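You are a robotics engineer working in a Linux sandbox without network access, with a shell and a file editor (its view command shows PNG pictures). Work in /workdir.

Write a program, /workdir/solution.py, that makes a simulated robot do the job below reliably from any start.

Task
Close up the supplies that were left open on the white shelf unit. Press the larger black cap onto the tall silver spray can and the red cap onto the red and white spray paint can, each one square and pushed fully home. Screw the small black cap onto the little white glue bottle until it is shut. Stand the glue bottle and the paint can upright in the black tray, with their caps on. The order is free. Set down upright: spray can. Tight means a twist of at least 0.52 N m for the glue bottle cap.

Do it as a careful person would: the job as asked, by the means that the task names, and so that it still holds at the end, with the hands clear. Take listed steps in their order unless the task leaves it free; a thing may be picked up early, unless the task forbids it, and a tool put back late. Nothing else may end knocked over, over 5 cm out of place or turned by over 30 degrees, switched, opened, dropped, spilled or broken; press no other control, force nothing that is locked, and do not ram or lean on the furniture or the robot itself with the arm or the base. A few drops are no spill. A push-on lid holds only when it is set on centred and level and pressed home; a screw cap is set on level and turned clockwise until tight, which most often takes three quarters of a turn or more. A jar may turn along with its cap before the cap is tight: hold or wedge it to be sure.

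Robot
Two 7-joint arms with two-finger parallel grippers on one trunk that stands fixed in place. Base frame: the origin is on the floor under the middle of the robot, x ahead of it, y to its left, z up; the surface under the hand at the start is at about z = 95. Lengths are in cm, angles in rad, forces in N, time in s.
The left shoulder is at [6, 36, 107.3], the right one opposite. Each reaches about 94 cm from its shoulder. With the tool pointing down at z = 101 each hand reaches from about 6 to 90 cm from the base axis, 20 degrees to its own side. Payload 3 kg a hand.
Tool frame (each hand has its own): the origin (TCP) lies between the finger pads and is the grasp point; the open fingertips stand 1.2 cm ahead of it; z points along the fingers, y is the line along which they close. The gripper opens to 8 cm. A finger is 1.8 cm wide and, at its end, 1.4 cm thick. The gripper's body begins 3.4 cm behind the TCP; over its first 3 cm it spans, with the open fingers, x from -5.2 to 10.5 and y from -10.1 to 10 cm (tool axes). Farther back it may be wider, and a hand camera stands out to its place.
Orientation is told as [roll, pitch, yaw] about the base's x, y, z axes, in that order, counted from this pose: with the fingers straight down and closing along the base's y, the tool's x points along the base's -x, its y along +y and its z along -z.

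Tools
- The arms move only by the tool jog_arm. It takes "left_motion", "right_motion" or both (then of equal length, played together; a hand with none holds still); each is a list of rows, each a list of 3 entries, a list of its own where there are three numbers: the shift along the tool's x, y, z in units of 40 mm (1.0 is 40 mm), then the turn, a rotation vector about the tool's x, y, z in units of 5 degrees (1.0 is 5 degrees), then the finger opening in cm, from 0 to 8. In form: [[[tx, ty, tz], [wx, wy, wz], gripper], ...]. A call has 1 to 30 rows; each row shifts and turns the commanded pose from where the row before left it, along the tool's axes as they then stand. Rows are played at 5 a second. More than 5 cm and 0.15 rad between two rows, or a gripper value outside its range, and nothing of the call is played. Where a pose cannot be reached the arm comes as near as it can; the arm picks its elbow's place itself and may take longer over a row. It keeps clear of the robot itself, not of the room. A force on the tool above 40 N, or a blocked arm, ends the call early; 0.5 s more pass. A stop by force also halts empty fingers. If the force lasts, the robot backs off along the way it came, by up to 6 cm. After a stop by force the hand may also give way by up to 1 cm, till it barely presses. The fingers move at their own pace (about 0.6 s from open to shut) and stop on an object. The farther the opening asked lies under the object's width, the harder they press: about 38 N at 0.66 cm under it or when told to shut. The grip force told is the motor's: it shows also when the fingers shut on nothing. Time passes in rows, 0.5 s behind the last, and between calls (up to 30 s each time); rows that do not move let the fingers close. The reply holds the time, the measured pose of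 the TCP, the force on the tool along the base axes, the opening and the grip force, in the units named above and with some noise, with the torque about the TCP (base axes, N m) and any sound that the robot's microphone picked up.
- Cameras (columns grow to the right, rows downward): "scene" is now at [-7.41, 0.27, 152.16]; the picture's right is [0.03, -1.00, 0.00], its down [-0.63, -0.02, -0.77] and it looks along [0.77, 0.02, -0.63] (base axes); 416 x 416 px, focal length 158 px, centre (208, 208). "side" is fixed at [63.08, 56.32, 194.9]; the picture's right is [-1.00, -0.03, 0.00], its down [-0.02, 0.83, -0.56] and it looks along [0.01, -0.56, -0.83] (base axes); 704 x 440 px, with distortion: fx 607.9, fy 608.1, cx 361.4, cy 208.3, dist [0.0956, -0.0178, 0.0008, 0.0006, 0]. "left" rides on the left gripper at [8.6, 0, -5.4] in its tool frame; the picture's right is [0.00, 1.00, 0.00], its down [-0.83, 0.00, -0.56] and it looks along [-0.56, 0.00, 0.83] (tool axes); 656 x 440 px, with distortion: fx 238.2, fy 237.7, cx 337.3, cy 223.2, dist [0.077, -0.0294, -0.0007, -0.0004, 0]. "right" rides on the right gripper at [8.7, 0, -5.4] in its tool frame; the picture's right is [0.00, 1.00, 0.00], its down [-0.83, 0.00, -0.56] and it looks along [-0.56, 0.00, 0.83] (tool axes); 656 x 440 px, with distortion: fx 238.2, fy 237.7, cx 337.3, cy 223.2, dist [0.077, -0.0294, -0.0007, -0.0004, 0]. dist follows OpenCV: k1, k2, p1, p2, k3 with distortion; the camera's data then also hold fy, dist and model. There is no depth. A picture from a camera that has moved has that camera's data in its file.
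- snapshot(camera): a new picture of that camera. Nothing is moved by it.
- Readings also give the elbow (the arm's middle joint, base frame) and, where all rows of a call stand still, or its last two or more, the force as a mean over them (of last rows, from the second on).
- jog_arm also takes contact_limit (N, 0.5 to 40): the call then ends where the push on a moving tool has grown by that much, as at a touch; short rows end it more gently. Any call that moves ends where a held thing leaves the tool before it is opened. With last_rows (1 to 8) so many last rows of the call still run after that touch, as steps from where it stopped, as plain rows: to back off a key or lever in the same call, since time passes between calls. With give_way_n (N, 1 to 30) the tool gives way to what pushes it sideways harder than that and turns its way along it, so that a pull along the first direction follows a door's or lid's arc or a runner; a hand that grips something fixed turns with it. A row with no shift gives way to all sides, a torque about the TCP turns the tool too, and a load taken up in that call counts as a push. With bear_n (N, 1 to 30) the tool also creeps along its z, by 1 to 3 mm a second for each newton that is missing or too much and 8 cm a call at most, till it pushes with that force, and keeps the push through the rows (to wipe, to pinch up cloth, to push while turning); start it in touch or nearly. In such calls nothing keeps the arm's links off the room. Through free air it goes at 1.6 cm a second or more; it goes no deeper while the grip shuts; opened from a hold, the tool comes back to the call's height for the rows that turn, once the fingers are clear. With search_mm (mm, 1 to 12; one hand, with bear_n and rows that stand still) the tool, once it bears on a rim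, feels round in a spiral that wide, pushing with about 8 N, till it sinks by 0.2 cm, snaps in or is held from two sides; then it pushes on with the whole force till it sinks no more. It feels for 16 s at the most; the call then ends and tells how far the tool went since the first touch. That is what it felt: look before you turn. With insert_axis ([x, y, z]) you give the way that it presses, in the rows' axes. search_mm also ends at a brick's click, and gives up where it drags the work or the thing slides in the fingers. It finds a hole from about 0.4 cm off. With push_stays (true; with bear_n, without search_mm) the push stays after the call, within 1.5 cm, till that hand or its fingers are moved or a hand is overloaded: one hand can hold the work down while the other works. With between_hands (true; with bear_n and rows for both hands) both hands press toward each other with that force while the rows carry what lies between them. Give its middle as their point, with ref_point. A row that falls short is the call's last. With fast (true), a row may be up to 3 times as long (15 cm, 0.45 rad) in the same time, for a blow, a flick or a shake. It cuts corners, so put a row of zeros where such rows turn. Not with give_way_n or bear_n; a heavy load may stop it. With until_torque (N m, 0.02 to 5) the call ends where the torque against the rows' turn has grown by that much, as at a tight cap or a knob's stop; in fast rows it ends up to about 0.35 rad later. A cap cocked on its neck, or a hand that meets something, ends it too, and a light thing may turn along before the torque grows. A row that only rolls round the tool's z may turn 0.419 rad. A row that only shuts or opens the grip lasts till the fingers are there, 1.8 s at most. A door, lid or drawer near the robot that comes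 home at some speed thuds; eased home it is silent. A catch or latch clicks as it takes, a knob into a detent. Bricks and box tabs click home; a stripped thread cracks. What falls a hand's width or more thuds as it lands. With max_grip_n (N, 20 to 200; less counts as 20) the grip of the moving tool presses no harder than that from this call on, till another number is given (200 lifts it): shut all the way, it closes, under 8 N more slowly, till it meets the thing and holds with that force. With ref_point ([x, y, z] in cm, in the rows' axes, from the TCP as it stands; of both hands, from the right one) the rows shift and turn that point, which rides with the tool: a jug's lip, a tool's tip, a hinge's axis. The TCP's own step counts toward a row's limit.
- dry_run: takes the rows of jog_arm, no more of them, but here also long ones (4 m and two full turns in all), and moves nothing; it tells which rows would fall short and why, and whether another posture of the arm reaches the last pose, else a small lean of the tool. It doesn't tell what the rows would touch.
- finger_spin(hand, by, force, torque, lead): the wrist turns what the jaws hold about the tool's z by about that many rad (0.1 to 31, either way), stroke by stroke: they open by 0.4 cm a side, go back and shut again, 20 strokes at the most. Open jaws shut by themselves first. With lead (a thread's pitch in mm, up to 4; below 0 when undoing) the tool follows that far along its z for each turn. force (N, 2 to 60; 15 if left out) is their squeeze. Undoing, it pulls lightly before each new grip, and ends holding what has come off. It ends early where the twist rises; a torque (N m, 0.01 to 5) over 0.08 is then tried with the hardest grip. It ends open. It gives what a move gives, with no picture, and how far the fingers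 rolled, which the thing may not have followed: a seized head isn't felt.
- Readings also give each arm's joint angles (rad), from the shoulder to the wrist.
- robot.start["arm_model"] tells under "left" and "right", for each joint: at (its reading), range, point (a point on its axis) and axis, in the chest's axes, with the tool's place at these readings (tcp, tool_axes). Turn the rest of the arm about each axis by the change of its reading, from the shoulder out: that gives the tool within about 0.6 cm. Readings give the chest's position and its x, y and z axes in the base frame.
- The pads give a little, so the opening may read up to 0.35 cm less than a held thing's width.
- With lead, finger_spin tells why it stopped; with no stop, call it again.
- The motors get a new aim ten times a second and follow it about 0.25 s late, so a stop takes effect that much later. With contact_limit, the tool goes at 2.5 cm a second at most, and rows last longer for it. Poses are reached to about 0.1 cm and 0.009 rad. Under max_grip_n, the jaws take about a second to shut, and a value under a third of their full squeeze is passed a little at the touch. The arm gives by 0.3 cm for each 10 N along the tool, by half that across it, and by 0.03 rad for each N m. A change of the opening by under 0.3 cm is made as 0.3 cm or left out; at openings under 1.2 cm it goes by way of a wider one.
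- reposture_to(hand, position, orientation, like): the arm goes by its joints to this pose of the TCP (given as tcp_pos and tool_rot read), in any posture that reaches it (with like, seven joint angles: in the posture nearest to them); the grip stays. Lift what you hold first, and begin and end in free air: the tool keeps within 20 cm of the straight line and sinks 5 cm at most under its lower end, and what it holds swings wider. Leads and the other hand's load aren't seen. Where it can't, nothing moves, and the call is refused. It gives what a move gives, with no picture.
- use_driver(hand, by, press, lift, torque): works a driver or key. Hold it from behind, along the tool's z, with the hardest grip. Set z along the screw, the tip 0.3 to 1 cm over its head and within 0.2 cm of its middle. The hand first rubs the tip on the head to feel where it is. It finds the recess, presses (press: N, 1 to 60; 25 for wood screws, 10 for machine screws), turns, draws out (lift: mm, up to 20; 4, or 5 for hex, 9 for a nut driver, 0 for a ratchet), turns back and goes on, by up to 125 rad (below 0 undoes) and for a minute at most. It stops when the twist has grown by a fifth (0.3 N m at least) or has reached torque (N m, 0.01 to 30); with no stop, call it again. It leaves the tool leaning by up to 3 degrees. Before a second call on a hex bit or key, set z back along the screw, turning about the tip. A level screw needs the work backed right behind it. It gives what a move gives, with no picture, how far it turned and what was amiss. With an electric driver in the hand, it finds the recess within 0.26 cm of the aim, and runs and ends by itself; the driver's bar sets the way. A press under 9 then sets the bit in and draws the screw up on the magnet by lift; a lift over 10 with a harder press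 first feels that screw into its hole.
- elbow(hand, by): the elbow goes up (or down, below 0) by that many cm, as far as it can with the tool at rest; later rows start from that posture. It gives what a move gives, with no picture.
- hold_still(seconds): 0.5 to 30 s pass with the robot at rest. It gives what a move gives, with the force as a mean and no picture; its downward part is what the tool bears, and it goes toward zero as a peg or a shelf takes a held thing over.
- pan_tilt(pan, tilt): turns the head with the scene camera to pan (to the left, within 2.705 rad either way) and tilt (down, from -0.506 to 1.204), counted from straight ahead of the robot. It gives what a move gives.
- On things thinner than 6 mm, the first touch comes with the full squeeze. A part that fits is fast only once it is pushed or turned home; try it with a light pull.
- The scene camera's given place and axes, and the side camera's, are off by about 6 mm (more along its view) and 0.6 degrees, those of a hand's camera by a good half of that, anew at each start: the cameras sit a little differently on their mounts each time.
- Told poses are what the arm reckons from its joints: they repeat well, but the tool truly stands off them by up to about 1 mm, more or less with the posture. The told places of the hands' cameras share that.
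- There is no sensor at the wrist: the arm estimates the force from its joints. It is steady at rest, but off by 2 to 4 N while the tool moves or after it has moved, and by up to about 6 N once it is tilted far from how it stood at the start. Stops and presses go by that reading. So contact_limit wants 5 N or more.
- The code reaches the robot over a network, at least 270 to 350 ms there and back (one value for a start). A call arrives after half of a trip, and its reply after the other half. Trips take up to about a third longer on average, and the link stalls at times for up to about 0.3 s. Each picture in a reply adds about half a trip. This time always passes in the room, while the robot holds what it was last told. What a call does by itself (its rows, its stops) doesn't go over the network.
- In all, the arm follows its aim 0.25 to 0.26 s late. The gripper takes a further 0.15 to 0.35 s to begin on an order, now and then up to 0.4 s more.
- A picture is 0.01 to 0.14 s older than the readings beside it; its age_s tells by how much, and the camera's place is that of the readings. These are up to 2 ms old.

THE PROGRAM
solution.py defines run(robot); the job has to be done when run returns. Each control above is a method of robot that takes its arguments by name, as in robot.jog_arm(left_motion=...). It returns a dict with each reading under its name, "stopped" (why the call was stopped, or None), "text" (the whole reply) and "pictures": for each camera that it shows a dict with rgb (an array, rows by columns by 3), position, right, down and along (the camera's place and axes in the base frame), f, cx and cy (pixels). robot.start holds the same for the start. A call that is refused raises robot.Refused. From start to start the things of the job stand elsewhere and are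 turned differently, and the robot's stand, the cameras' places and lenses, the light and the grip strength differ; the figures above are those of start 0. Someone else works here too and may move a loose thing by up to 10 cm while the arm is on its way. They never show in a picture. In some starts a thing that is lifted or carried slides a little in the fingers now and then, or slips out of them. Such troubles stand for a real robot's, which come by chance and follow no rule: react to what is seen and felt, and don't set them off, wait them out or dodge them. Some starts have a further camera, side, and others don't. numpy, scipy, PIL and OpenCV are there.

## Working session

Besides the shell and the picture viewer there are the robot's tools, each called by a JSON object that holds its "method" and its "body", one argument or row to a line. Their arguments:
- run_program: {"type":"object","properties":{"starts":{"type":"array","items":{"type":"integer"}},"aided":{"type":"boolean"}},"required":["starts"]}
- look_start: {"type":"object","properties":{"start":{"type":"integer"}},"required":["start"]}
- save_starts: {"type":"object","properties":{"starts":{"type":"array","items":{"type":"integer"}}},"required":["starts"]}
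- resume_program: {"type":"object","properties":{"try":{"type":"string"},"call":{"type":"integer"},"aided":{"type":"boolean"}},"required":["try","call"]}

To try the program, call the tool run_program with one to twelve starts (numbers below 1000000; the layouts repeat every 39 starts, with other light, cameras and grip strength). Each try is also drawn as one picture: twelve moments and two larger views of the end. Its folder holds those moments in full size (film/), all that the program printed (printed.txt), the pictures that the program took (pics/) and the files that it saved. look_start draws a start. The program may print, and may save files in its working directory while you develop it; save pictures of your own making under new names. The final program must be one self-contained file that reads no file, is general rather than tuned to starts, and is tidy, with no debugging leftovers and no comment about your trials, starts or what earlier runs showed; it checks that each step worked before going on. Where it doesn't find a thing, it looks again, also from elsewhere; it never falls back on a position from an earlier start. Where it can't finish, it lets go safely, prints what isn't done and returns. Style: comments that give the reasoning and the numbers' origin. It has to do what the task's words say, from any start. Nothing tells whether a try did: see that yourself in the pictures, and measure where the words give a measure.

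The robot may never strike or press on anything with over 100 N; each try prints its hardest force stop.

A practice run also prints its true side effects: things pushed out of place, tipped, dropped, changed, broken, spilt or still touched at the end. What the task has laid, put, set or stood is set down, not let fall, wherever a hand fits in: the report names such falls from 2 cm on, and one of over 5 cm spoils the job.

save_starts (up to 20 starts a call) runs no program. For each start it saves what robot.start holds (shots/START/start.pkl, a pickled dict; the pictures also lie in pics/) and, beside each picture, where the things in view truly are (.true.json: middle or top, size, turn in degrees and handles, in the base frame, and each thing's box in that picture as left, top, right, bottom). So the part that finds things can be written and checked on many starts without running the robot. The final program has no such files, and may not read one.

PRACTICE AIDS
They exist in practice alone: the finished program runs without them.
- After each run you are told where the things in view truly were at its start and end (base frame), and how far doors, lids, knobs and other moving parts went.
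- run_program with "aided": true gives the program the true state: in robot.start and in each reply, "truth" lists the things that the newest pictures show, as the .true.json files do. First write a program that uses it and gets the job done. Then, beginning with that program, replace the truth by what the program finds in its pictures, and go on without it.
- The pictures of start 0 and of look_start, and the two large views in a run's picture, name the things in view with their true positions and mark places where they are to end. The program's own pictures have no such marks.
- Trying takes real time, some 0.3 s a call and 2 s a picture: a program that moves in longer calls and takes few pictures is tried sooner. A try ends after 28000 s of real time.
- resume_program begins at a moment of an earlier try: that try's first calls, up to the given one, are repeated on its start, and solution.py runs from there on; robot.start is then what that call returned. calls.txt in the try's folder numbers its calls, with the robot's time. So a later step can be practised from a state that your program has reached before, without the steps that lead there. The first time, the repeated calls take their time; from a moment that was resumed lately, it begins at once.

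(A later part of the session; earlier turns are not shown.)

```bash
cd /workdir && cat src/d_vision.py src/dev_log.py
```

```text
# ---------------------------------------------------------------------------------------------
# Vision
# ---------------------------------------------------------------------------------------------

CAMERAS = ("left", "right", "scene")
# The task's figures for how far each camera may be shifted and turned on its mount.
MOUNT_DOUBT = np.array([[0.35] * 3 + [0.006] * 3] * 2 + [[0.8] * 3 + [0.01] * 3])


def ramp(value, zero, one):
    return np.clip((value - zero) / (one - zero), 0, 1)


def sample(image, pixels, border=0.0):
    """The image's values at an array of sub-pixel places."""
    grid = np.ascontiguousarray(pixels, np.float32).reshape(-1, pixels.shape[-2], 2)
    values = cv2.remap(image, grid, None, cv2.INTER_LINEAR, borderValue=(border,) * 4)
    return values.reshape(pixels.shape[:-1] + image.shape[2:])


class View:
    """A picture with its camera. `balls` cover the robot, whose pixels are left out."""

    def __init__(self, camera, picture, balls):
        self.camera, self.rgb = camera, np.asarray(picture["rgb"])
        self.told = (np.array(picture["position"], float),
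                     np.array([picture["right"], picture["down"], picture["along"]], float).T)
        self.eye, self.axes = self.told
        self.focal = np.array([picture["f"], picture.get("fy", picture["f"])], np.float32)
        self.centre = np.array([picture["cx"], picture["cy"]], np.float32)
        self.lens = np.array(picture.get("dist", np.zeros(5)), np.float32)
        # In logarithms an edge is equally strong in any exposure; the 15 keeps the grain of black down.
        self.tones = np.log(cv2.GaussianBlur(self.rgb.astype(np.float32), (0, 0), 0.7) + 15)
        # A blurred edge keeps its place only in linear light, so exact fits undo the camera's gamma.
        self.light = cv2.GaussianBlur((self.rgb.astype(np.float32) / 255) ** 2.2, (0, 0), 0.7)
        self.free = self.uncovered(balls)
        self.maps = None

    def remount(self, mounts):
        """Correct the told place of the camera by its shift and turn on its mount."""
        (eye, axes), mount = self.told, mounts[CAMERAS.index(self.camera)]
        self.eye, self.axes = eye + axes @ mount[:3], axes @ turned(mount[3:])

    def rays(self, pixels):
        """Lines of sight in the camera's own axes."""
        matrix = np.array([[self.focal[0], 0, self.centre[0]], [0, self.focal[1], self.centre[1]], [0, 0, 1]])
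        flat = cv2.undistortPoints(np.array(pixels, float).reshape(-1, 1, 2), matrix, self.lens)[:, 0]
        return np.c_[flat, np.ones(len(flat))]

    def uncovered(self, balls):
        rows, columns = self.rgb.shape[:2]
        grid = np.stack(np.meshgrid(np.arange(1.5, columns, 4), np.arange(1.5, rows, 4)), -1)
        to_ball = (balls[:, :3] - self.eye) @ self.axes
        distance = np.linalg.norm(to_ball, axis=1)
        keep = (distance > 1.25 * balls[:, 3]) & (to_ball[:, 2] > 0)       # not the camera's own housing
        edge = np.sqrt(1 - (balls[keep, 3] / distance[keep]) ** 2)
        covered = (unit(self.rays(grid)) @ unit(to_ball[keep]).T > edge).any(1).reshape(grid.shape[:2])
        free = cv2.resize((~covered).astype(np.float32), (columns, rows))
        free[:3] = free[-3:] = free[:, :3] = free[:, -3:] = 0
        return free

    def project(self, points):
        local = (points - self.eye).astype(np.float32) @ self.axes.astype(np.float32)
        depth = np.maximum(local[..., 2], 0.01)
        x, y = local[..., 0] / depth, local[..., 1] / depth
        r2 = np.minimum(x * x + y * y, 3.0)       # past the corners the lens formula would fold back
        k1, k2, p1, p2 = self.lens[:4]
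        scale = 1 + r2 * (k1 + k2 * r2) + 2 * np.clip(p1 * y + p2 * x, -0.1, 0.1)
        return np.stack([x * scale + p2 * r2, y * scale + p1 * r2], -1) * self.focal + self.centre

    def pixel_size(self, place):
        return np.linalg.norm(place - self.eye) / self.focal[0]

    def features(self, top):
        """Maps of edge direction and of the four colours, the latter judged against the white top."""
        if self.maps is None:
            dx, dy = (cv2.Sobel(self.tones, -1, a, 1 - a) / 8 for a in (1, 0))
            # Doubling the angle lets light-dark and dark-light edges count alike and clutter cancel.
            power = (dx * dx + dy * dy).sum(2)
            doubled = np.stack([(dx * dx - dy * dy).sum(2), 2 * (dx * dy).sum(2)], -1)
            edges = cv2.GaussianBlur(doubled / (power + 0.05 ** 2)[..., None], (0, 0), 1.5)
            pixels = self.project(top.spots(3, 2))
            on_top = sample(self.tones, pixels)[sample(self.free, pixels) > 0.9]
            white = np.percentile(on_top if len(on_top) > 30 else self.tones.reshape(-1, 3), 60, axis=0)
            relative = self.tones - white.astype(np.float32)
            light, red = relative.mean(2), ramp(relative[..., 0] - relative[..., 1], 0.25, 0.55)
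            self.maps = dict(edges=edges, red=red, black=ramp(light, -0.3, -0.75) * (1 - red),
                             white=ramp(light, -0.8, -0.35) * (1 - red),
                             silver=ramp(light, -1.4, -0.9) * (1 - red))
        return self.maps


class Top:
    """The top of the shelf unit. Its x runs along it away from the robot; the wall is at -y."""

    def __init__(self, views):
        """Lay the pictures onto the top's plane and find the light rectangle of its size."""
        middle, reach = np.array([90.0, 0.0, TOP]), 130
        grid = np.moveaxis(np.mgrid[-reach:reach, -reach:reach, :1][..., 0], 0, -1).astype(np.float32)
        # Edge directions are cubed to make them selective while they keep their sign.
        moments = 0
        for view in views:
            pixels = view.project(grid + middle)
            light = np.where(sample(view.free, pixels) > 0.9, sample(view.tones.min(2), pixels), np.nan)
            dx, dy = np.nan_to_num(np.gradient(light))
            dx, dy = np.array([dx, dy]) / np.sqrt(dx * dx + dy * dy + 0.003)
            moments = moments + np.stack([dx ** 3, 3 * dx * dx * dy, 3 * dx * dy * dy, dy ** 3], -1)
        length, depth = TOP_SIZE
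        self.score = -np.inf
        for angle in np.radians(np.arange(-60, 120)):
            axes = about_z(angle)
            laid = sample(moments, (grid[..., :2] @ axes[:2, :2].T + reach)[..., ::-1])
            ends, sides = ((laid @ [c ** 3, c * c * s, c * s * s, s ** 3]).cumsum(1 - k)
                           for k, (c, s) in enumerate(axes[:2, :2].T))
            ends, sides = ends[:, depth:] - ends[:, :-depth], sides[length:] - sides[:-length]
            score = ends[:-length] - ends[length:] + sides[:, :-depth] - sides[:, depth:]
            if score.max() > self.score:
                i, j = np.unravel_index(score.argmax(), score.shape)
                self.score, self.axes = score.max(), axes
                self.middle = middle + axes @ [i + length / 2 - reach, j + depth / 2 - reach, 0]

    def local(self, points):
        return (points - self.middle) @ self.axes

    def inset(self, points):
        """How far inside the top's edge the points lie."""
        local = abs(self.local(points))
        return np.minimum(TOP_SIZE[0] / 2 - local[..., 0], TOP_SIZE[1] / 2 - local[..., 1])

    def grid(self, pitch, inset):
        x, y = (np.arange(inset - size / 2, size / 2 - inset, pitch) for size in TOP_SIZE)
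        return np.stack(np.meshgrid(x, y, [0.0], indexing="ij"), -1)[:, :, 0] @ self.axes.T + self.middle

    def spots(self, pitch, inset):
        return self.grid(pitch, inset).reshape(-1, 3)


def colour_match(shape, foot, axes, view, top, hidden=None):
    """How well the picture has the shape's colours where they belong, from 0 to 1."""
    points, colours, weight = shape.patches(foot, axes, view.eye)
    pixels = view.project(points)
    weight = weight * sample(view.free, pixels)
    if hidden:
        weight = weight * ~hidden(points)
    total = count = 0
    for colour in set(colours):
        part = np.array(colours) == colour
        size = weight[..., part].sum(-1) + 1e-6
        # Each colour has a like say, however small its area, as long as it shows at all.
        say = np.minimum(size / (weight.sum(-1) + 1e-3) * 12, 1)
        total = total + say * (sample(view.features(top)[colour], pixels[..., part, :])
                               * weight[..., part]).sum(-1) / size
        count = count + say
    return (total + 0.005) / (count + 0.01)


def rough_match(shape, feet, axes, views, top):
    """A score, tolerant to about 0.5 cm, for the shape standing at each of many places."""
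    total = weights = 0
    for view in views:
        points, tangents, shown = shape.outline(feet, axes, view.eye, 1.8)
        pixels = view.project(points)
        tx, ty = np.moveaxis(unit(view.project(points + 0.1 * tangents) - pixels), -1, 0)
        edges = sample(view.features(top)["edges"], pixels)
        counted = shown * sample(view.free, pixels)
        along = ((edges[..., 0] * (ty * ty - tx * tx) - edges[..., 1] * 2 * tx * ty) * counted).sum(-1)
        weight = counted.sum(-1) / (shown.sum(-1) + 1e-6)
        total = total + weight * along / (counted.sum(-1) + 1e-6) * colour_match(shape, feet, axes, view, top)
        weights = weights + weight
    return total / (weights + 0.5)


def candidates(shape, axes, views, top, count, pitch):
    """The likeliest places of a shape on the top, with their scores."""
    grid = top.grid(pitch, 1.0)
    feet, score = grid.reshape(-1, 3), np.zeros(grid.shape[:2])
    # Nothing of the job can be farther from a shoulder than an arm's reach and the thing's own size.
    near = np.flatnonzero(cdist(feet, list(SHOULDER.values())).min(1) < 92 + shape.radius)
    for part in np.array_split(near, 6):
        score.flat[part] = rough_match(shape, feet[part], axes, views, top)
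    peaks = np.flatnonzero((score == maximum_filter(score, 5)) & (score > 0))
    return [(score.flat[i], feet[i]) for i in peaks[np.argsort(-score.flat[peaks])[:count]]]


def freedom(shifts, turns=(), pivot=(0, 0, 0)):
    """What a fit may change, one row for each shift (cm) and each turn (rad) about a point that
    lies at `pivot` from the foot. A row's length is the doubt about it."""
    return np.array([[*shift, 0, 0, 0] for shift in shifts] + [[*np.cross(pivot, turn), *turn] for turn in turns])


def on_the_top(shape):
    return freedom(3 * np.eye(3)[:2], [0.5 * UP] if shape is TRAY else [])


def hidden_by(things, eye):
    return lambda points: np.any([t.shape.hides(t.foot, t.axes, points, eye) for t in things], 0)


def edge_search(thing, view, others, reach):
    """Look `reach` pixels to both sides of each visible outline point. Gives the offsets looked at,
    the edge strength there, and by how many pixels each shift and turn would move the point."""
    pitch = max(0.3, 4 * view.pixel_size(thing.foot + thing.axes[:, 2] * thing.shape.height))
    points, tangents, shown = thing.shape.outline(thing.foot, thing.axes, view.eye, pitch)
    points, tangents = points[shown], tangents[shown]
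    shown = ~hidden_by([thing], view.eye)(points)
    whole = shown.sum()
    shown &= (sample(view.free, view.project(points)) > 0.99) & ~hidden_by(others, view.eye)(points)
    if shown.sum() < 6:
        return None
    points, tangents = points[shown], tangents[shown]
    pixels = view.project(points)
    along = unit(view.project(points + 0.05 * tangents) - pixels)
    across = along[:, ::-1] * [1, -1]
    offsets = np.arange(-reach - 1, reach + 1.1, 0.5)
    line = pixels[:, None] + offsets[:, None] * across[:, None]
    light = sum(sample(view.light, line + k * along[:, None]) for k in (-1.5, 0, 1.5)) / 3
    strength = np.linalg.norm(np.diff(light[:, 1:] + light[:, :-1], axis=1) / (light.mean(1)[:, None] + 0.015), axis=-1)
    shift = np.stack([((view.project(points + 0.1 * e) - pixels) * across).sum(1) / 0.1 for e in np.eye(3)], 1)
    return offsets[1:-1], strength, np.c_[shift, np.cross(points - thing.foot, shift)], shown.sum() / whole


def nearest_edges(offsets, strength, width):
    """Offset and trust of the edge that best answers each point, nearer ones preferred."""
    left, mid, right = strength[:, :-2], strength[:, 1:-1], strength[:, 2:]
    # An edge of 8 % a pixel stands well out of the grain and of soft shadows.
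    trust = ((mid >= left) & (mid > right)) * mid ** 2 / (mid ** 2 + 0.08 ** 2)
    pick = (np.arange(len(mid)), (trust * mid ** 0.5 * np.exp(-0.5 * (offsets[1:-1] / width) ** 2)).argmax(1))
    bend = np.maximum(2 * mid[pick] - left[pick] - right[pick], 1e-6)
    return offsets[1:-1][pick[1]] + np.clip(0.25 * (right[pick] - left[pick]) / bend, -0.25, 0.25), trust[pick]


def robust_step(rows, miss, trust, width, known, off):
    """Least squares for rows @ change = miss, deaf to misses far over `width`. The unknowns
    stand `off` from what was known before, with the inverse covariance `known`."""
    change = np.zeros(len(off))
    for _ in range(4):
        weight = trust / (1 + ((miss - rows @ change) / width) ** 2) ** 2
        change = np.linalg.solve(rows.T @ (rows * weight[:, None]) + known, rows.T @ (weight * miss) - known @ off)
    return change


def fit(thing, views, others, top, doubt=None, reach=0.8):
    """Move a thing's outline onto the edges in the pictures, first by trying its first two shifts
    within `reach`, then by least squares. The copy that is returned has `match`, the share of its outline
    and colour that was confirmed, and `shown`, in how many whole views' worth it could be seen."""
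    thing, doubt = thing.at(thing.foot), on_the_top(thing.shape) if doubt is None else doubt
    steps = np.linspace(-reach, reach, 17)
    shifts = np.stack(np.meshgrid(steps, steps), -1).reshape(-1, 2) @ unit(doubt[:2, :3])
    votes = -0.01 * np.linalg.norm(shifts, axis=1)
    for view in views:
        pixels = int(min(1.5 * reach / view.pixel_size(thing.foot + thing.axes[:, 2] * thing.shape.height), 30))
        found = edge_search(thing, view, others, pixels + 2)
        if found:
            offsets, strength, moves, _ = found
            strength = strength / (strength.max(1, keepdims=True) + 0.1)
            index = np.clip(np.round((moves[:, :3] @ shifts.T - offsets[0]) * 2), 0, len(offsets) - 1)
            votes += np.take_along_axis(strength, index.astype(int), 1).sum(0)
    thing.foot += shifts[votes.argmax()]

    done = np.zeros(len(doubt))
    for width in (2.5, 1.8, 1.3, 1.0):
        found = [(view, edge_search(thing, view, others, 5)) for view in views]
        found = [(view, *nearest_edges(*f[:2], width), *f[2:]) for view, f in found if f]
        if not found:
            thing.match = thing.shown = 0.0
            return thing
        miss, trust, moves = (np.concatenate([f[k] for f in found]) for k in (1, 2, 3))
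        change = robust_step(moves @ doubt.T, miss, trust, width, np.eye(len(doubt)), done)
        done += change
        thing.foot += (change @ doubt)[:3]
        thing.axes = turned((change @ doubt)[3:]) @ thing.axes
    shares = np.array([f[4] for f in found])
    matches = [np.mean(trust * np.exp(-0.5 * (miss / 1.0) ** 2))
               * colour_match(thing.shape, thing.foot, thing.axes, view, top, hidden_by(others, view.eye))
               for view, miss, trust, _, _ in found]
    thing.shown, thing.match = shares.sum(), shares @ matches / (shares.sum() + 0.1)
    return thing


def calibrate(sightings, mounts, widths=(2.5, 2.0, 1.6, 1.3, 1.0, 1.0)):
    """Fit the cameras' mounts and the places of standing things together. The arms' poses are exact
    and the things' sizes known, so views that disagree about a thing betray the mounts.
    A sighting is a view, a thing in it, and what may hide that thing."""
    things = list(dict.fromkeys(thing for _, thing, _ in sightings))
    size = mounts.size + 2 * len(things)
    known = np.diag([1.0] * mounts.size + [0.1] * 2 * len(things))
    for width in widths:
        rows, misses, trusts = [], [], []
        for view, thing, others in sightings:
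            view.remount(mounts)
            found = edge_search(thing, view, others, 5)
            if found:
                c, k, shift = 6 * CAMERAS.index(view.camera), mounts.size + 2 * things.index(thing), found[2][:, :3]
                turn = found[2][:, 3:] + np.cross(thing.foot - view.eye, shift)
                row = np.zeros((len(shift), size))
                row[:, c:c + 6] = -np.c_[shift @ view.axes, turn @ view.axes] * MOUNT_DOUBT[c // 6]
                row[:, k:k + 2] = shift[:, :2]
                miss, trust = nearest_edges(*found[:2], width)
                rows.append(row), misses.append(miss), trusts.append(trust)
        if rows:
            off = np.r_[(mounts / MOUNT_DOUBT).ravel(), np.zeros(2 * len(things))]
            change = robust_step(*map(np.concatenate, (rows, misses, trusts)), 1.5 * width, known, off)
            mounts = mounts + change[:mounts.size].reshape(mounts.shape) * MOUNT_DOUBT
            for thing, shift in zip(things, change[mounts.size:].reshape(-1, 2)):
                thing.foot = thing.foot + [*shift, 0]
    for view, _, _ in sightings:
        view.remount(mounts)
    return mounts


def search(thing, views, others, top):
    """The best fit of a standing thing anywhere on the top that the others leave free, or None."""
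    tray = thing.shape is TRAY
    turns = about_z(np.radians(np.arange(0, 180, 10))) if tray else [np.eye(3)]
    guesses = [(score, thing.at(foot, axes)) for axes in turns
               for score, foot in candidates(thing.shape, axes, views, top, 12, 1.6 if tray else 0.8)]
    guesses = [guess for guess in sorted(guesses, key=lambda guess: -guess[0])
               if not any(overlap(guess[1], other) for other in others)]
    best, best_score = None, 0
    for rough, guess in guesses[:5]:
        for _ in range(3 if tray else 1):       # the tray's turn is only guessed to 5 degrees
            guess = fit(guess, views, others, top)
        score = rough * guess.match * guess.shown / (guess.shown + 1)
        if score > best_score:
            best, best_score = guess, score
    return best




# ---- development logging ----
import pickle as _pk, time as _tm, traceback as _tb, sys as _sys
_MAP={'hair spray can':'silver can','hair spray cap':'black cap','spray can':'paint can','lid':'red cap','glue bottle':'glue bottle','glue bottle cap':'glue cap','black tray':'tray'}
_F=None; _LOG=[]; _TRUTH={}; _JOB=[]; _N=[0]
def _w(*a): print(*a,file=_F,flush=True)
def _r(x,n=2): return np.round(np.asarray(x,float),n).tolist()
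_call=Body.call
def _c(self,control,**kw):
    _N[0]+=1
    try: r=_call(self,control,**kw)
    except Surprise as e: _w(f'#{_N[0]} REFUSED',e); raise
    hand=kw.get('hand') or next((h for h in HANDS if h+'_motion' in kw),None)
    ch=[]
    for t in r.get('truth',[]):
        n=_MAP.get(t['name'])
        if n:
            o=_TRUTH.get(n); hh=[h for h in HANDS if _JOB and _JOB[0].world.load[h] and (_JOB[0].world.load[h].name==n)]
            if hh:
                p,R=self.pose(hh[0]); t['rel']=(np.array(t['centre'])-p)@R
                if not o or 'rel' not in o or np.linalg.norm(t['rel']-o['rel'])>.17: ch.append(f"<{n} in hand {_r(t['rel'])}t{t['tilt']}>")
                else: t['rel']=o['rel']
            elif o and (np.linalg.norm(np.subtract(o['centre'],t['centre']))>.35 or abs(o['tilt']-t['tilt'])>2) and not (n=='glue cap' and _JOB[0].world.started): ch.append(f"<{n} {o['centre']}->{t['centre']}t{t['tilt']}>")
            _TRUTH[n]=t; t['at']=_N[0]
    if control=='snapshot':
        _w(f"#{_N[0]} snap {kw['camera']}",*ch)
        w=_JOB[0].world if _JOB else None
        _LOG.append(dict(n=_N[0],camera=kw['camera'],picture=r['pictures'][kw['camera']],truth=r.get('truth'),q={h:self.posture(h) for h in HANDS},w={h:self.width(h) for h in HANDS},pose={h:self.pose(h) for h in HANDS},mounts=self.mounts.copy(),where=[f.name for f in _tb.extract_stack()[-6:-2]],
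            things={t.name:(t.foot.copy(),t.axes.copy(),t.shape.height) for t in _JOB[0].around('')} if w else {}))
    elif hand:
        F=r.get(hand+'_mean force',r[hand+'_ft_force'])
        _w(f"#{_N[0]} {control[:3]} {hand[0]} t{r['time']} p{r[hand+'_tcp_pos']} F{_r(F,1)} Tz{r[hand+'_torque'][2]},{r[other(hand)+'_torque'][2]} w{r[hand+'_grip_width']},{r[hand+'_gripper_force']}",*([f"HEARD {r['heard']}"] if r.get('heard') else []),*([f"STOP {r['stopped']}"] if r['stopped'] else []),*ch)
    return r
Body.call=_c
def _err(t):
    n=t.name; T=_TRUTH.get(n)
    if not T: return ''
    h=SHAPES[n].height if n!='silver can' else 26.3
    return f"err{_r((t.foot+t.axes[:,2]*h/2-T['centre'])*10,1)}mm tilt{np.degrees(np.arccos(min(1,t.axes[2,2]))):.1f}/{T['tilt']}"+('' if T.get('at')==_N[0] else ' (old)')
_fit=fit
def fit(*a,**k):
    f=_fit(*a,**k)
    who=_sys._getframe(1).f_code.co_name
    if who!='search': _w(f"   FIT {who} {f.name} m{f.match:.2f} s{f.shown:.2f} moved{_r((f.foot-a[0].foot)*10,1)} {_err(f)}")
    return f
def _trace(cls,name):
    f=getattr(cls,name)
    def g(self,*a,**k):
        if name=='take': c=a[0]; _w(f"== take {c.load.name} {c.hand} lean{np.degrees(np.arctan2(-c.load.axes[0,2],-c.load.axes[2,2])):.0f} cost{c.cost:.1f} to{_r(c.place.foot,1)}")
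        else: _w('==',name,*[x for x in a if isinstance(x,str)])
        try: r=f(self,*a,**k)
        except Surprise as e:
            if not hasattr(e,'seen'): e.seen=1; _w('!! SURPRISE',e)
            raise
        if name in('survey','detect'):
            for t in self.world.things.values(): _w(f"   {t.name} {_r(t.foot[:2],1)} m{getattr(t,'match',0):.2f} s{getattr(t,'shown',0):.1f} {_err(t)}")
        return r
    setattr(cls,name,g)
for _n in 'survey take set_down press_cap start_thread tighten lower let_go recover find_missing review'.split():
    if hasattr(Job,_n): _trace(Job,_n)
_init=Job.__init__
def _i(self,robot): _init(self,robot); _JOB[:]=[self]
Job.__init__=_i
_run=run
def run(robot):
    global _F
    _F=open('log.txt','w'); t=_tm.time(); _N[0]=0; _LOG.clear(); _TRUTH.clear(); _JOB.clear()
    for x in robot.start.get('truth',[]):
        if x['name'] in _MAP: _TRUTH[_MAP[x['name']]]=x
    try: _run(robot)
    except Exception: _w(_tb.format_exc()); print(_tb.format_exc()[-600:])
    finally:
        _w(f'real {_tm.time()-t:.0f}s cpu {_tm.process_time():.0f}s'); _pk.dump(dict(start=robot.start,snaps=_LOG,top=(_JOB[0].world.top.middle,_JOB[0].world.top.axes) if _JOB else None),open('log.pkl','wb'))
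```

```bash
cd /workdir && cat src/e_plan.py src/f_world.py
```

```text
# ---------------------------------------------------------------------------------------------
# Planning
# ---------------------------------------------------------------------------------------------

HEADINGS = np.radians(np.arange(0, 360, 15))
LEAST_GAP = 0.5             # places are known to about 0.2 cm, and poses are reached to 0.1 cm
PAD = 0.45                  # tool z of the point on the pads that is put on a thing's axis
BACK = 7.5                  # this far back along the fingers, their target is in mid-picture

Station = namedtuple("Station", "cost foot spin trails helper", defaults=[None])


def load_balls(thing):
    """Rings of small balls that cover a round thing."""
    shape = thing.shape
    rings = [((shape.radius - 0.75) * np.cos(a), (shape.radius - 0.75) * np.sin(a), h, 0.9)
             for h in np.linspace(0.9, shape.height - 0.9, int(shape.height / 3) + 2)
             for a in np.arange(10) * np.pi / 5]
    return placed(np.array(rings), thing.foot, thing.axes)


def tool_balls(opening, load=None):
    return gripper_balls(opening) if load is None else np.r_[gripper_balls(opening), load_balls(load)]


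def body_balls(hand, q, tool):
    arm = links(hand, q)
    return np.concatenate([placed(tool, arm["tcp"], arm["axes"]), arm_balls(hand, arm)], -2)


def strain(q):
    """What speaks against a posture: a joint near its stop, an elbow near its straight angle of
    0.47, where the arm can no longer correct outward, and twisted links."""
    cost = 3 * ramp(slack(q), 0.6, 0.2) ** 2 + 3 * ramp(q[..., 3], 1.25, 0.75) ** 2
    return np.where((slack(q) > 0.17) & (q[..., 3] > 0.72), cost + 0.4 * q[..., 2] ** 2 + 0.1 * q[..., 4] ** 2, np.inf)


class Room:
    """What one arm has to keep clear of: the furniture, the standing things and the balls of the
    other arm. `veil` raises the top, for times when it is not known what stands on it."""

    def __init__(self, top, hand, things, other, veil=0.0):
        self.top, self.hand, self.things, self.other, self.veil = top, hand, things, other, veil

    def gap(self, balls):
        """Least distance of each set of balls from the things and the other arm."""
        centres, radii = balls[..., :3], balls[..., 3]
        gap = np.full(radii.shape, 20.0)
        for thing in self.things:
            gap = np.minimum(gap, thing.shape.distance((centres - thing.foot) @ thing.axes))
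        flat = centres.reshape(-1, 3)
        near = self.other[((self.other[:, :3] > flat.min(0) - 22) & (self.other[:, :3] < flat.max(0) + 22)).all(1)]
        if len(near):
            gap = np.minimum(gap, (cdist(flat, near[:, :3]) - near[:, 3]).min(1).reshape(gap.shape) - 1)
        return (gap - radii).min(-1)

    def headroom(self, balls):
        """Least distance of each set of balls from the top, its surroundings and the wall. In the
        pictures the benches beside the top carry things up to 10 cm higher than it, the wall is
        34 cm behind it, and tall things of other people stand on its far quarter."""
        centres, radii = balls[..., :3], balls[..., 3]
        local, outside = self.top.local(centres), -self.top.inset(centres)
        beside = np.interp(outside, [4, 8, 21, 25], [0, 6, 6, 10]) * (centres[..., 0] > 25)
        level = np.maximum(beside, self.veil * (outside < 6))
        far = np.maximum(26 - local[..., 0], local[..., 2] - 35)
        return (np.minimum(np.minimum(local[..., 2] - level, far), local[..., 1] + 62) - radii).min(-1)

    def arm_gap(self, q, tool):
        """The same for the links behind the gripper, and for the tool against them. Their balls
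        are rough, so a centimetre is taken off."""
        body = body_balls(self.hand, q, tool)
        front, limbs = body[..., :len(tool):2, None, :], body[..., len(tool):, :]
        rear = limbs[..., None, len(FOREARM_BALLS):, :]
        own = np.linalg.norm(front[..., :3] - rear[..., :3], axis=-1) - front[..., 3] - rear[..., 3]
        return np.min([self.gap(limbs), self.headroom(limbs), own.min((-1, -2))], 0) - 1

    def stations(self, foot, legs, extra=0.0):
        """The ways to work at `foot`. Each leg is a list of stops (TCP, axes, tool balls), given
        from the foot and for heading 0, that leads away from the work pose, which is the first
        leg's first stop. A station holds its cost, its turn, and the postures along each leg."""
        spin = about_z(HEADINGS)
        for tcp, axes, _ in (leg[-1] for leg in legs):
            # The wrist lies on a circle about the tool's z; its nearest point has to be in reach.
            span = np.einsum("ni,nij->nj", SHOULDER[self.hand] - foot - spin @ tcp, spin @ axes)
            spin = spin[np.hypot(np.hypot(span[:, 0], span[:, 1]) + WRIST[0], span[:, 2] + WRIST[2]) < ARM_LENGTH]
        if not len(spin):
            return []
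        legs = [[(foot + spin @ tcp, spin @ axes, tool) for tcp, axes, tool in leg] for leg in legs]
        fronts = [placed(tool, tcp, axes) for leg in legs for tcp, axes, tool in leg]
        gap = np.min([np.where(self.headroom(front) > -0.15, self.gap(front), -1) for front in fronts], 0)
        which, starts = [], []
        for k in np.flatnonzero(gap > LEAST_GAP):
            found = postures(self.hand, legs[0][0][0][k], legs[0][0][1][k])
            cost = strain(found)
            best = np.argsort(cost)[:min(18, np.isfinite(cost).sum()):3]
            which += [k] * len(best)
            starts += list(found[best])
        if not which:
            return []
        gap, cost, trails = gap[which], 0, []
        for leg in legs:
            trails.append([])
            q = np.array(starts)
            for tcp, axes, tool in leg:
                q, reached = follow(self.hand, q, tcp[which], axes[which], 3)
                cost = np.maximum(cost, np.where(reached, strain(q), np.inf))
                gap = np.minimum(gap, self.arm_gap(q, tool))
                trails[-1].append(q)
        cost = np.where(gap > LEAST_GAP, extra + cost + 4 * ramp(gap, 3.0, LEAST_GAP) ** 2, np.inf)
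        return [Station(cost[k], foot, spin[which[k]], [[q[k] for q in trail] for trail in trails])
                for k in np.argsort(cost) if np.isfinite(cost[k])]

    def waypoints(self, start, goal):
        """Postures to go by: above, behind and around both ends and the way between them. The jaws
        stay level and the lean changes evenly, so a load that is upright at both ends stays so."""
        share = np.array([0, 0.25, 0.5, 0.75, 1])[:, None]
        q = start + share * (goal - start)
        arm = links(self.hand, q)
        across = arm["axes"][..., 1]
        rise = arm["axes"][[0, -1], 2]
        leans = np.interp(share[:, 0], [0, 1], np.arctan2(-rise[:, 0], -rise[:, 2]))
        axes = tool_axes(np.arctan2(-across[:, 0], across[:, 1]), leans)
        home = unit((SHOULDER[self.hand] - arm["tcp"]) * [1, 1, 0])
        aside = np.cross(UP, home)
        shifts = [up * UP + back * home + side * aside for up, back, side in (
            (0, 0, 0), (6, 0, 0), (14, 0, 0), (24, 0, 0), (34, 4, 0), (4, 8, 0), (12, 12, 0), (24, 14, 0),
            (8, 22, 0), (30, 24, 0), (8, 4, 10), (8, 4, -10), (20, 8, 14), (20, 8, -14))]
        q, shifts = np.array([q] * len(shifts)), np.array(shifts)
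        for part in (0.25, 0.5, 0.75, 1):
            q, reached = follow(self.hand, q, arm["tcp"] + part * shifts, axes, 3)
        return q[reached & (slack(q) > 0.1)]

    def route(self, start, goal, opening, load=None):
        """Postures that lead from start to goal by straight moves of the joints, or None.
        A* over the waypoints, which tests an edge only once it is the most promising one."""
        def gaps(q):
            arm = links(self.hand, q)
            front = placed(tool, arm["tcp"], arm["axes"])
            gap = np.min([self.gap(front), self.headroom(front) + 1, self.arm_gap(q, tool)], 0)
            if load is None:
                return gap
            # A load stays over the top, and within 15 degrees of upright.
            upright = (arm["axes"] @ load.axes[:, 2])[:, 2] > min(0.966, tilted - 0.01)
            return np.where(upright, np.minimum(gap, self.top.inset(arm["tcp"]) + 3), -np.inf)

        tool = tool_balls(opening, load)
        tilted = 1 if load is None else (links(self.hand, start)["axes"] @ load.axes[:, 2])[2]
        least = min(LEAST_GAP, gaps(start[None])[0] - 0.2)
        nodes = self.waypoints(start, goal)
        nodes = np.r_[[start, goal], nodes[gaps(nodes) > max(least, 0.8)]]
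        length = cdist(nodes, nodes) + 0.2
        queue, paths = [(0.0, 0.0, 0, 0, True)], {}
        while queue:
            _, cost, node, parent, tested = heapq.heappop(queue)
            if node in paths:
                continue
            if not tested:
                # 0.025 rad move the tool by about 2 cm at full reach.
                q = np.linspace(nodes[parent], nodes[node], int(length[parent, node] / 0.025))[1:]
                if gaps(q[3::8]).min() > least and (gap := gaps(q)).min() > least:
                    cost += 0.15 * (np.maximum(3 - gap, 0) ** 2).sum()
                    heapq.heappush(queue, (cost + 2 * length[node, 1], cost, node, parent, True))
                continue
            paths[node] = paths.get(parent, []) + [nodes[node]]
            if node == 1:
                return paths[node]
            for onward in range(len(nodes)):
                further = cost + length[node, onward]
                heapq.heappush(queue, (further + 2 * length[onward, 1], further, onward, node, False))


def grip(thing, lean):
    """The thing in the axes of a tool that holds it by its top, as deep as the palm allows."""
    shape, axes = thing.shape, tool_axes(0.0, lean)
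    radius = shape.r[shape.h > shape.height - 2].max()
    # The small cap is only 1.6 cm high. The palm lies 3.4 cm behind the TCP and keeps 0.35 cm off.
    depth = min(0.6 if radius < 2 else 1.7, (3.05 + PAD - radius * abs(np.sin(lean))) / np.cos(lean))
    return thing.at(PAD * UP - (shape.height - depth) * UP @ axes, axes.T)


def grip_width(load):
    """The width of a load between the pads."""
    return 2 * np.interp((PAD * UP - load.foot) @ load.axes[:, 2], load.shape.h, load.shape.r)


def wide(load):
    """The opening that passes a load with 0.8 cm to spare on each side."""
    return min(grip_width(load) + 1.6, 8.0)


def legs_at(load, rise):
    """The two ways to where a load stands: empty along the fingers, and loaded from `rise` above."""
    axes = load.axes.T
    tcp, empty, full = -axes @ load.foot, tool_balls(wide(load)), tool_balls(grip_width(load), load)
    return [[(tcp - back * axes[:, 2], axes, empty) for back in np.linspace(0, BACK, 4)],
            [(tcp + height * UP, axes, full) for height in np.linspace(2.0, rise, int(rise / 3) + 1)]]


# ---------------------------------------------------------------------------------------------
# What is known, and how each thing is best carried
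# ---------------------------------------------------------------------------------------------

# In the order of the search: what is hard to mistake comes first and then rules out its place.
SHAPES = {"red cap": PAINT_CAP, "black cap": HAIR_CAP, "paint can": PAINT_CAN, "tray": TRAY,
          "silver can": HAIR_CAN, "glue bottle": BOTTLE, "glue cap": BOTTLE_CAP}
# What each cap belongs on, and the height of the cap's rim when it is home, from close pictures.
SEATS = {"black cap": ("silver can", 25.8), "red cap": ("paint can", 14.7), "glue cap": ("glue bottle", 9.5)}
STROKE = 2.0                # one turning stroke of the wrist; its range allows this with room to spare
WAY = 0.6                   # the cost of one radian of travel
LEANS = np.radians([0, -15, 15, -30, 30, -40, -50, -60, -70])
PARKED = {hand: (np.array([30.0, 48 * side, 138]), tool_axes(0.35 * side, 0.0))
          for hand, side in zip(HANDS, (1, -1))}

Goal = namedtuple("Goal", "cost foot")
Carry = namedtuple("Carry", "cost hand load pick place")


def other(hand):
    return HANDS[1 - HANDS.index(hand)]


def easiest(hand, tcp, axes):
    """The least strained posture for a pose in free air, or None."""
    found = postures(hand, tcp, axes, 0.02)
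    if len(found) and np.isfinite(strain(found).min()):
        return found[strain(found).argmin()]


def by_nearness(stations, q, leg):
    """Stations in the order of their cost, the way from q to the end of their leg included."""
    return sorted(stations, key=lambda s: s.cost + WAY * np.linalg.norm(s.trails[leg][-1] - q))


def body_grip(bottle):
    """The bottle in the axes of a hand that holds the middle of its straight wall. That hand is
    nearly level with its camera underneath, out of the way of the hand that turns the cap."""
    axes = tool_axes(0.0, np.radians(80))
    return bottle.at(PAD * UP - 3.5 * UP @ axes, axes.T)


def stroke_leg(tcp, axes, tool):
    return [(tcp, axes @ about_z(angle), tool) for angle in np.linspace(0, STROKE, 7)]


class World:
    """The top, the things that stand on it, and what each hand holds, in that tool's axes."""

    def __init__(self, top):
        self.top, self.things = top, {}
        self.load = dict.fromkeys(HANDS)
        self.started = self.tight = False       # the glue cap
        self.parking = {hand: easiest(hand, *PARKED[hand]) for hand in HANDS}

    def room(self, hand, skip=(), balls=None, veil=0.0):
        """The room for one hand, the other being parked unless its balls are given."""
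        if balls is None:
            balls = body_balls(other(hand), self.parking[other(hand)], tool_balls(8.0))
        return Room(self.top, hand, [t for t in self.things.values() if t.name not in skip], balls, veil)

    def in_tray(self, thing):
        tray = self.things["tray"]
        return (abs((thing.foot - tray.foot) @ tray.axes)[:2] < TRAY.inner).all()

    def crowding(self, feet, thing, among):
        """How far the thing would stand from its nearest neighbour at each of the places."""
        gaps = [t.shape.distance((feet + 0.5 * UP - t.foot) @ t.axes) for t in among if t.name != thing.name]
        return np.min(gaps + [np.full(len(feet), 30.0)], 0) - thing.shape.radius

    def tray_goals(self, thing, hand):
        """Places on the tray's floor; good ones are near the arm and away from walls and neighbours."""
        tray, paint = self.things["tray"], self.things.get("paint can")
        half = TRAY.inner - thing.shape.radius - 1.0
        local = np.array([(x, y, TRAY.floor) for x in np.linspace(-half[0], half[0], 5)
                          for y in np.linspace(-half[1], half[1], 9)])
        feet = tray.foot + local @ tray.axes.T
        neighbours = [t for t in self.things.values() if t is not tray]
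        if thing.name == "glue bottle" and not self.in_tray(paint):
            # The can is harder to bring in, so the place nearest to an arm is kept for it.
            distance = cdist(feet, list(SHOULDER.values())).min(1)
            neighbours.append(paint.at(feet[distance.argmin()] * 0.85 + tray.foot * 0.15))
        gap = self.crowding(feet, thing, neighbours)
        cost = (ramp((half - abs(local[:, :2])).min(1), 2.0, 0) + ramp(gap, 4.0, 1.0)
                + 0.12 * np.maximum(np.linalg.norm(feet - SHOULDER[hand], axis=1) - 70, 0))
        return [Goal(cost[k], feet[k]) for k in np.argsort(cost) if gap[k] > 1.0][:14]

    def free_goals(self, thing, near):
        """Roomy places on the top, well within an arm's reach and not far from `near`."""
        feet = self.top.spots(3.0, 6.0)
        gap = self.crowding(feet, thing, self.things.values())
        tall = self.crowding(feet, thing, [t for t in self.things.values() if t.shape.height > 12])
        reach = cdist(feet, list(SHOULDER.values())).min(1)
        cost = (2 * ramp(gap, 8, 2) + 3 * ramp(tall, 16, 6) + 0.02 * np.linalg.norm(feet - near, axis=1)
                + 0.2 * np.maximum(abs(reach - 56) - 10, 0))
        goals = []
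        for k in np.argsort(cost):
            if gap[k] > 2 and all(np.linalg.norm(feet[k] - goal.foot) > 5 for goal in goals):
                goals.append(Goal(cost[k], feet[k]))
        return goals[:8]

    def standing(self, hand, load, goals):
        """Stations for standing a load on one of the goals, as far as these can compete."""
        room, found = self.room(hand, [load.name]), []
        for goal in goals:
            if all(goal.cost + 0.5 < station.cost for station in found):
                rise = TRAY.height + 1.5 if goal.foot[2] > TOP + 0.3 else 3.5
                found += room.stations(goal.foot, legs_at(load, rise), goal.cost)
        return found

    def stowing(self, hand, load):
        return self.standing(hand, load, self.tray_goals(load, hand))

    def capping(self, hand, load):
        """Stations for bringing a held cap onto its can or bottle."""
        name, seat = SEATS[load.name]
        can = self.things[name]
        legs = legs_at(load, can.shape.height - seat + 1.0)
        (tcp, axes, _), (hover, _, full) = legs[0][0], legs[1][-1]
        # With the can's top at this place in the tool's axes, the camera sees all of it past the cap.
        lookout = (can.shape.height - seat - 1) * UP - axes @ [4.0, 0, 8.9]
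        legs[1].append((lookout + max(hover[2] - lookout[2], 0) * UP, axes, full))
        if name == "glue bottle":
            stroke = stroke_leg(tcp, axes, full)
            legs.append(stroke + [(tcp + 4 * UP, *stroke[-1][1:])])
        return self.room(hand, [load.name, name]).stations(can.foot + seat * UP, legs)

    def meeting(self, hand, load):
        """Stations where one hand can turn the cap of the bottle that it holds while the other has
        the body. Each has that hand's station in place of a second leg."""
        helper, (tcp, axes, _) = other(hand), legs_at(load, 2.0)[0][0]
        tool, holding = tool_balls(wide(load), load), legs_at(body_grip(load), 2.0)[:1]
        # The helper's camera hangs 6.2 cm lower than the bottle's foot.
        feet = np.concatenate([self.top.spots(7.0, 5.0) + height * UP for height in (9.5, 16, 24)])
        near, far = (np.linalg.norm(feet - SHOULDER[h], axis=1) for h in (hand, helper))
        cost = (0.15 * np.maximum(abs(near - 54) - 8, 0) + 0.15 * np.maximum(abs(far - 66) - 10, 0)
                + 0.15 * (feet[:, 2] - TOP) + 2 * ramp(self.crowding(feet, load, self.things.values()), 16, 4))
        found = []
        for k in np.argsort(cost)[:40]:
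            if all(cost[k] + 0.5 < station.cost for station in found):
                for turn in self.room(hand, [load.name]).stations(feet[k], [stroke_leg(tcp, axes, tool)], cost[k])[:9:4]:
                    swept = body_balls(hand, np.array(turn.trails[0]), GRIPPER_BALLS).reshape(-1, 4)
                    holds = self.room(helper, [load.name], swept).stations(feet[k], holding, turn.cost)
                    found += [turn._replace(cost=hold.cost, helper=hold)
                              for hold in by_nearness(holds, self.parking[helper], 0)[:1]]
        return found

    def carry(self, name, delivery, leans=LEANS):
        """The best hand, grip and station for taking a thing so that the delivery can be made, or
        None. A round thing may be turned to any heading on the way, but the grip's lean stays."""
        thing, options, limit = self.things[name], [], np.inf
        rise = TRAY.height + 1.5 if self.in_tray(thing) else 3.5
        for lean, hand in itertools.product(leans, HANDS):
            cost, load = 1.5 * lean ** 2 + 0.5 * abs(lean), grip(thing, lean)
            picks = cost < limit and self.room(hand, [name]).stations(thing.foot, legs_at(load, rise), cost)
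            places = picks and picks[0].cost < limit and delivery(hand, load)
            if places:
                cost = (np.add.outer([s.cost for s in picks], [s.cost for s in places])
                        + WAY * cdist([s.trails[1][-1] for s in picks], [s.trails[1][-1] for s in places]))
                i, j = np.unravel_index(cost.argmin(), cost.shape)
                options.append(Carry(cost[i, j], hand, load, picks[i], places[j]))
                limit = min(limit, cost[i, j] + 1)
        for option in sorted(options, key=lambda option: option.cost):
            _, hand, load, pick, place = option
            if (self.room(hand, [name]).route(pick.trails[1][-1], place.trails[1][-1], grip_width(load), load)
                    and self.room(hand).route(self.parking[hand], pick.trails[0][-1], wide(load))):
                return option

    def next_step(self):
        """The first of the open steps that can be done now, as a carry, or None. Caps come first as
        that clears the top, and the low bottle enters the tray before the tall can bars the way."""
        steps = [(cap, self.capping, LEANS[:1] if cap == "glue cap" else LEANS)
                 for cap in ("red cap", "black cap", "glue cap") if cap in self.things]
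        if self.started and not self.tight:
            steps.append(("glue bottle", lambda hand, load: self.standing(hand, load, [Goal(0, bottle.foot)]), LEANS[:1]))
        for name, ready in (("glue bottle", self.tight), ("paint can", "red cap" not in self.things)):
            if ready and not self.in_tray(self.things[name]):
                steps.append((name, self.stowing, LEANS))
        bottle = self.things["glue bottle"]
        return next(filter(None, (self.carry(*step) for step in steps)), None)

    def detour(self):
        """A carry that moves a thing aside or nearer so that a step can be done, or None.
        The silver can and the tray have no business being moved."""
        for name in ("glue bottle", "paint can", "glue cap", "black cap", "red cap"):
            thing = self.things.get(name)
            if thing is None or self.in_tray(thing):
                continue
            for goal in self.free_goals(thing, thing.foot)[:3]:
                self.things[name] = thing.at(goal.foot)
                helps = self.next_step()
                self.things[name] = thing
                carry = helps and self.carry(name, lambda hand, load: self.standing(hand, load, [goal]))
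                if carry:
                    return carry
```

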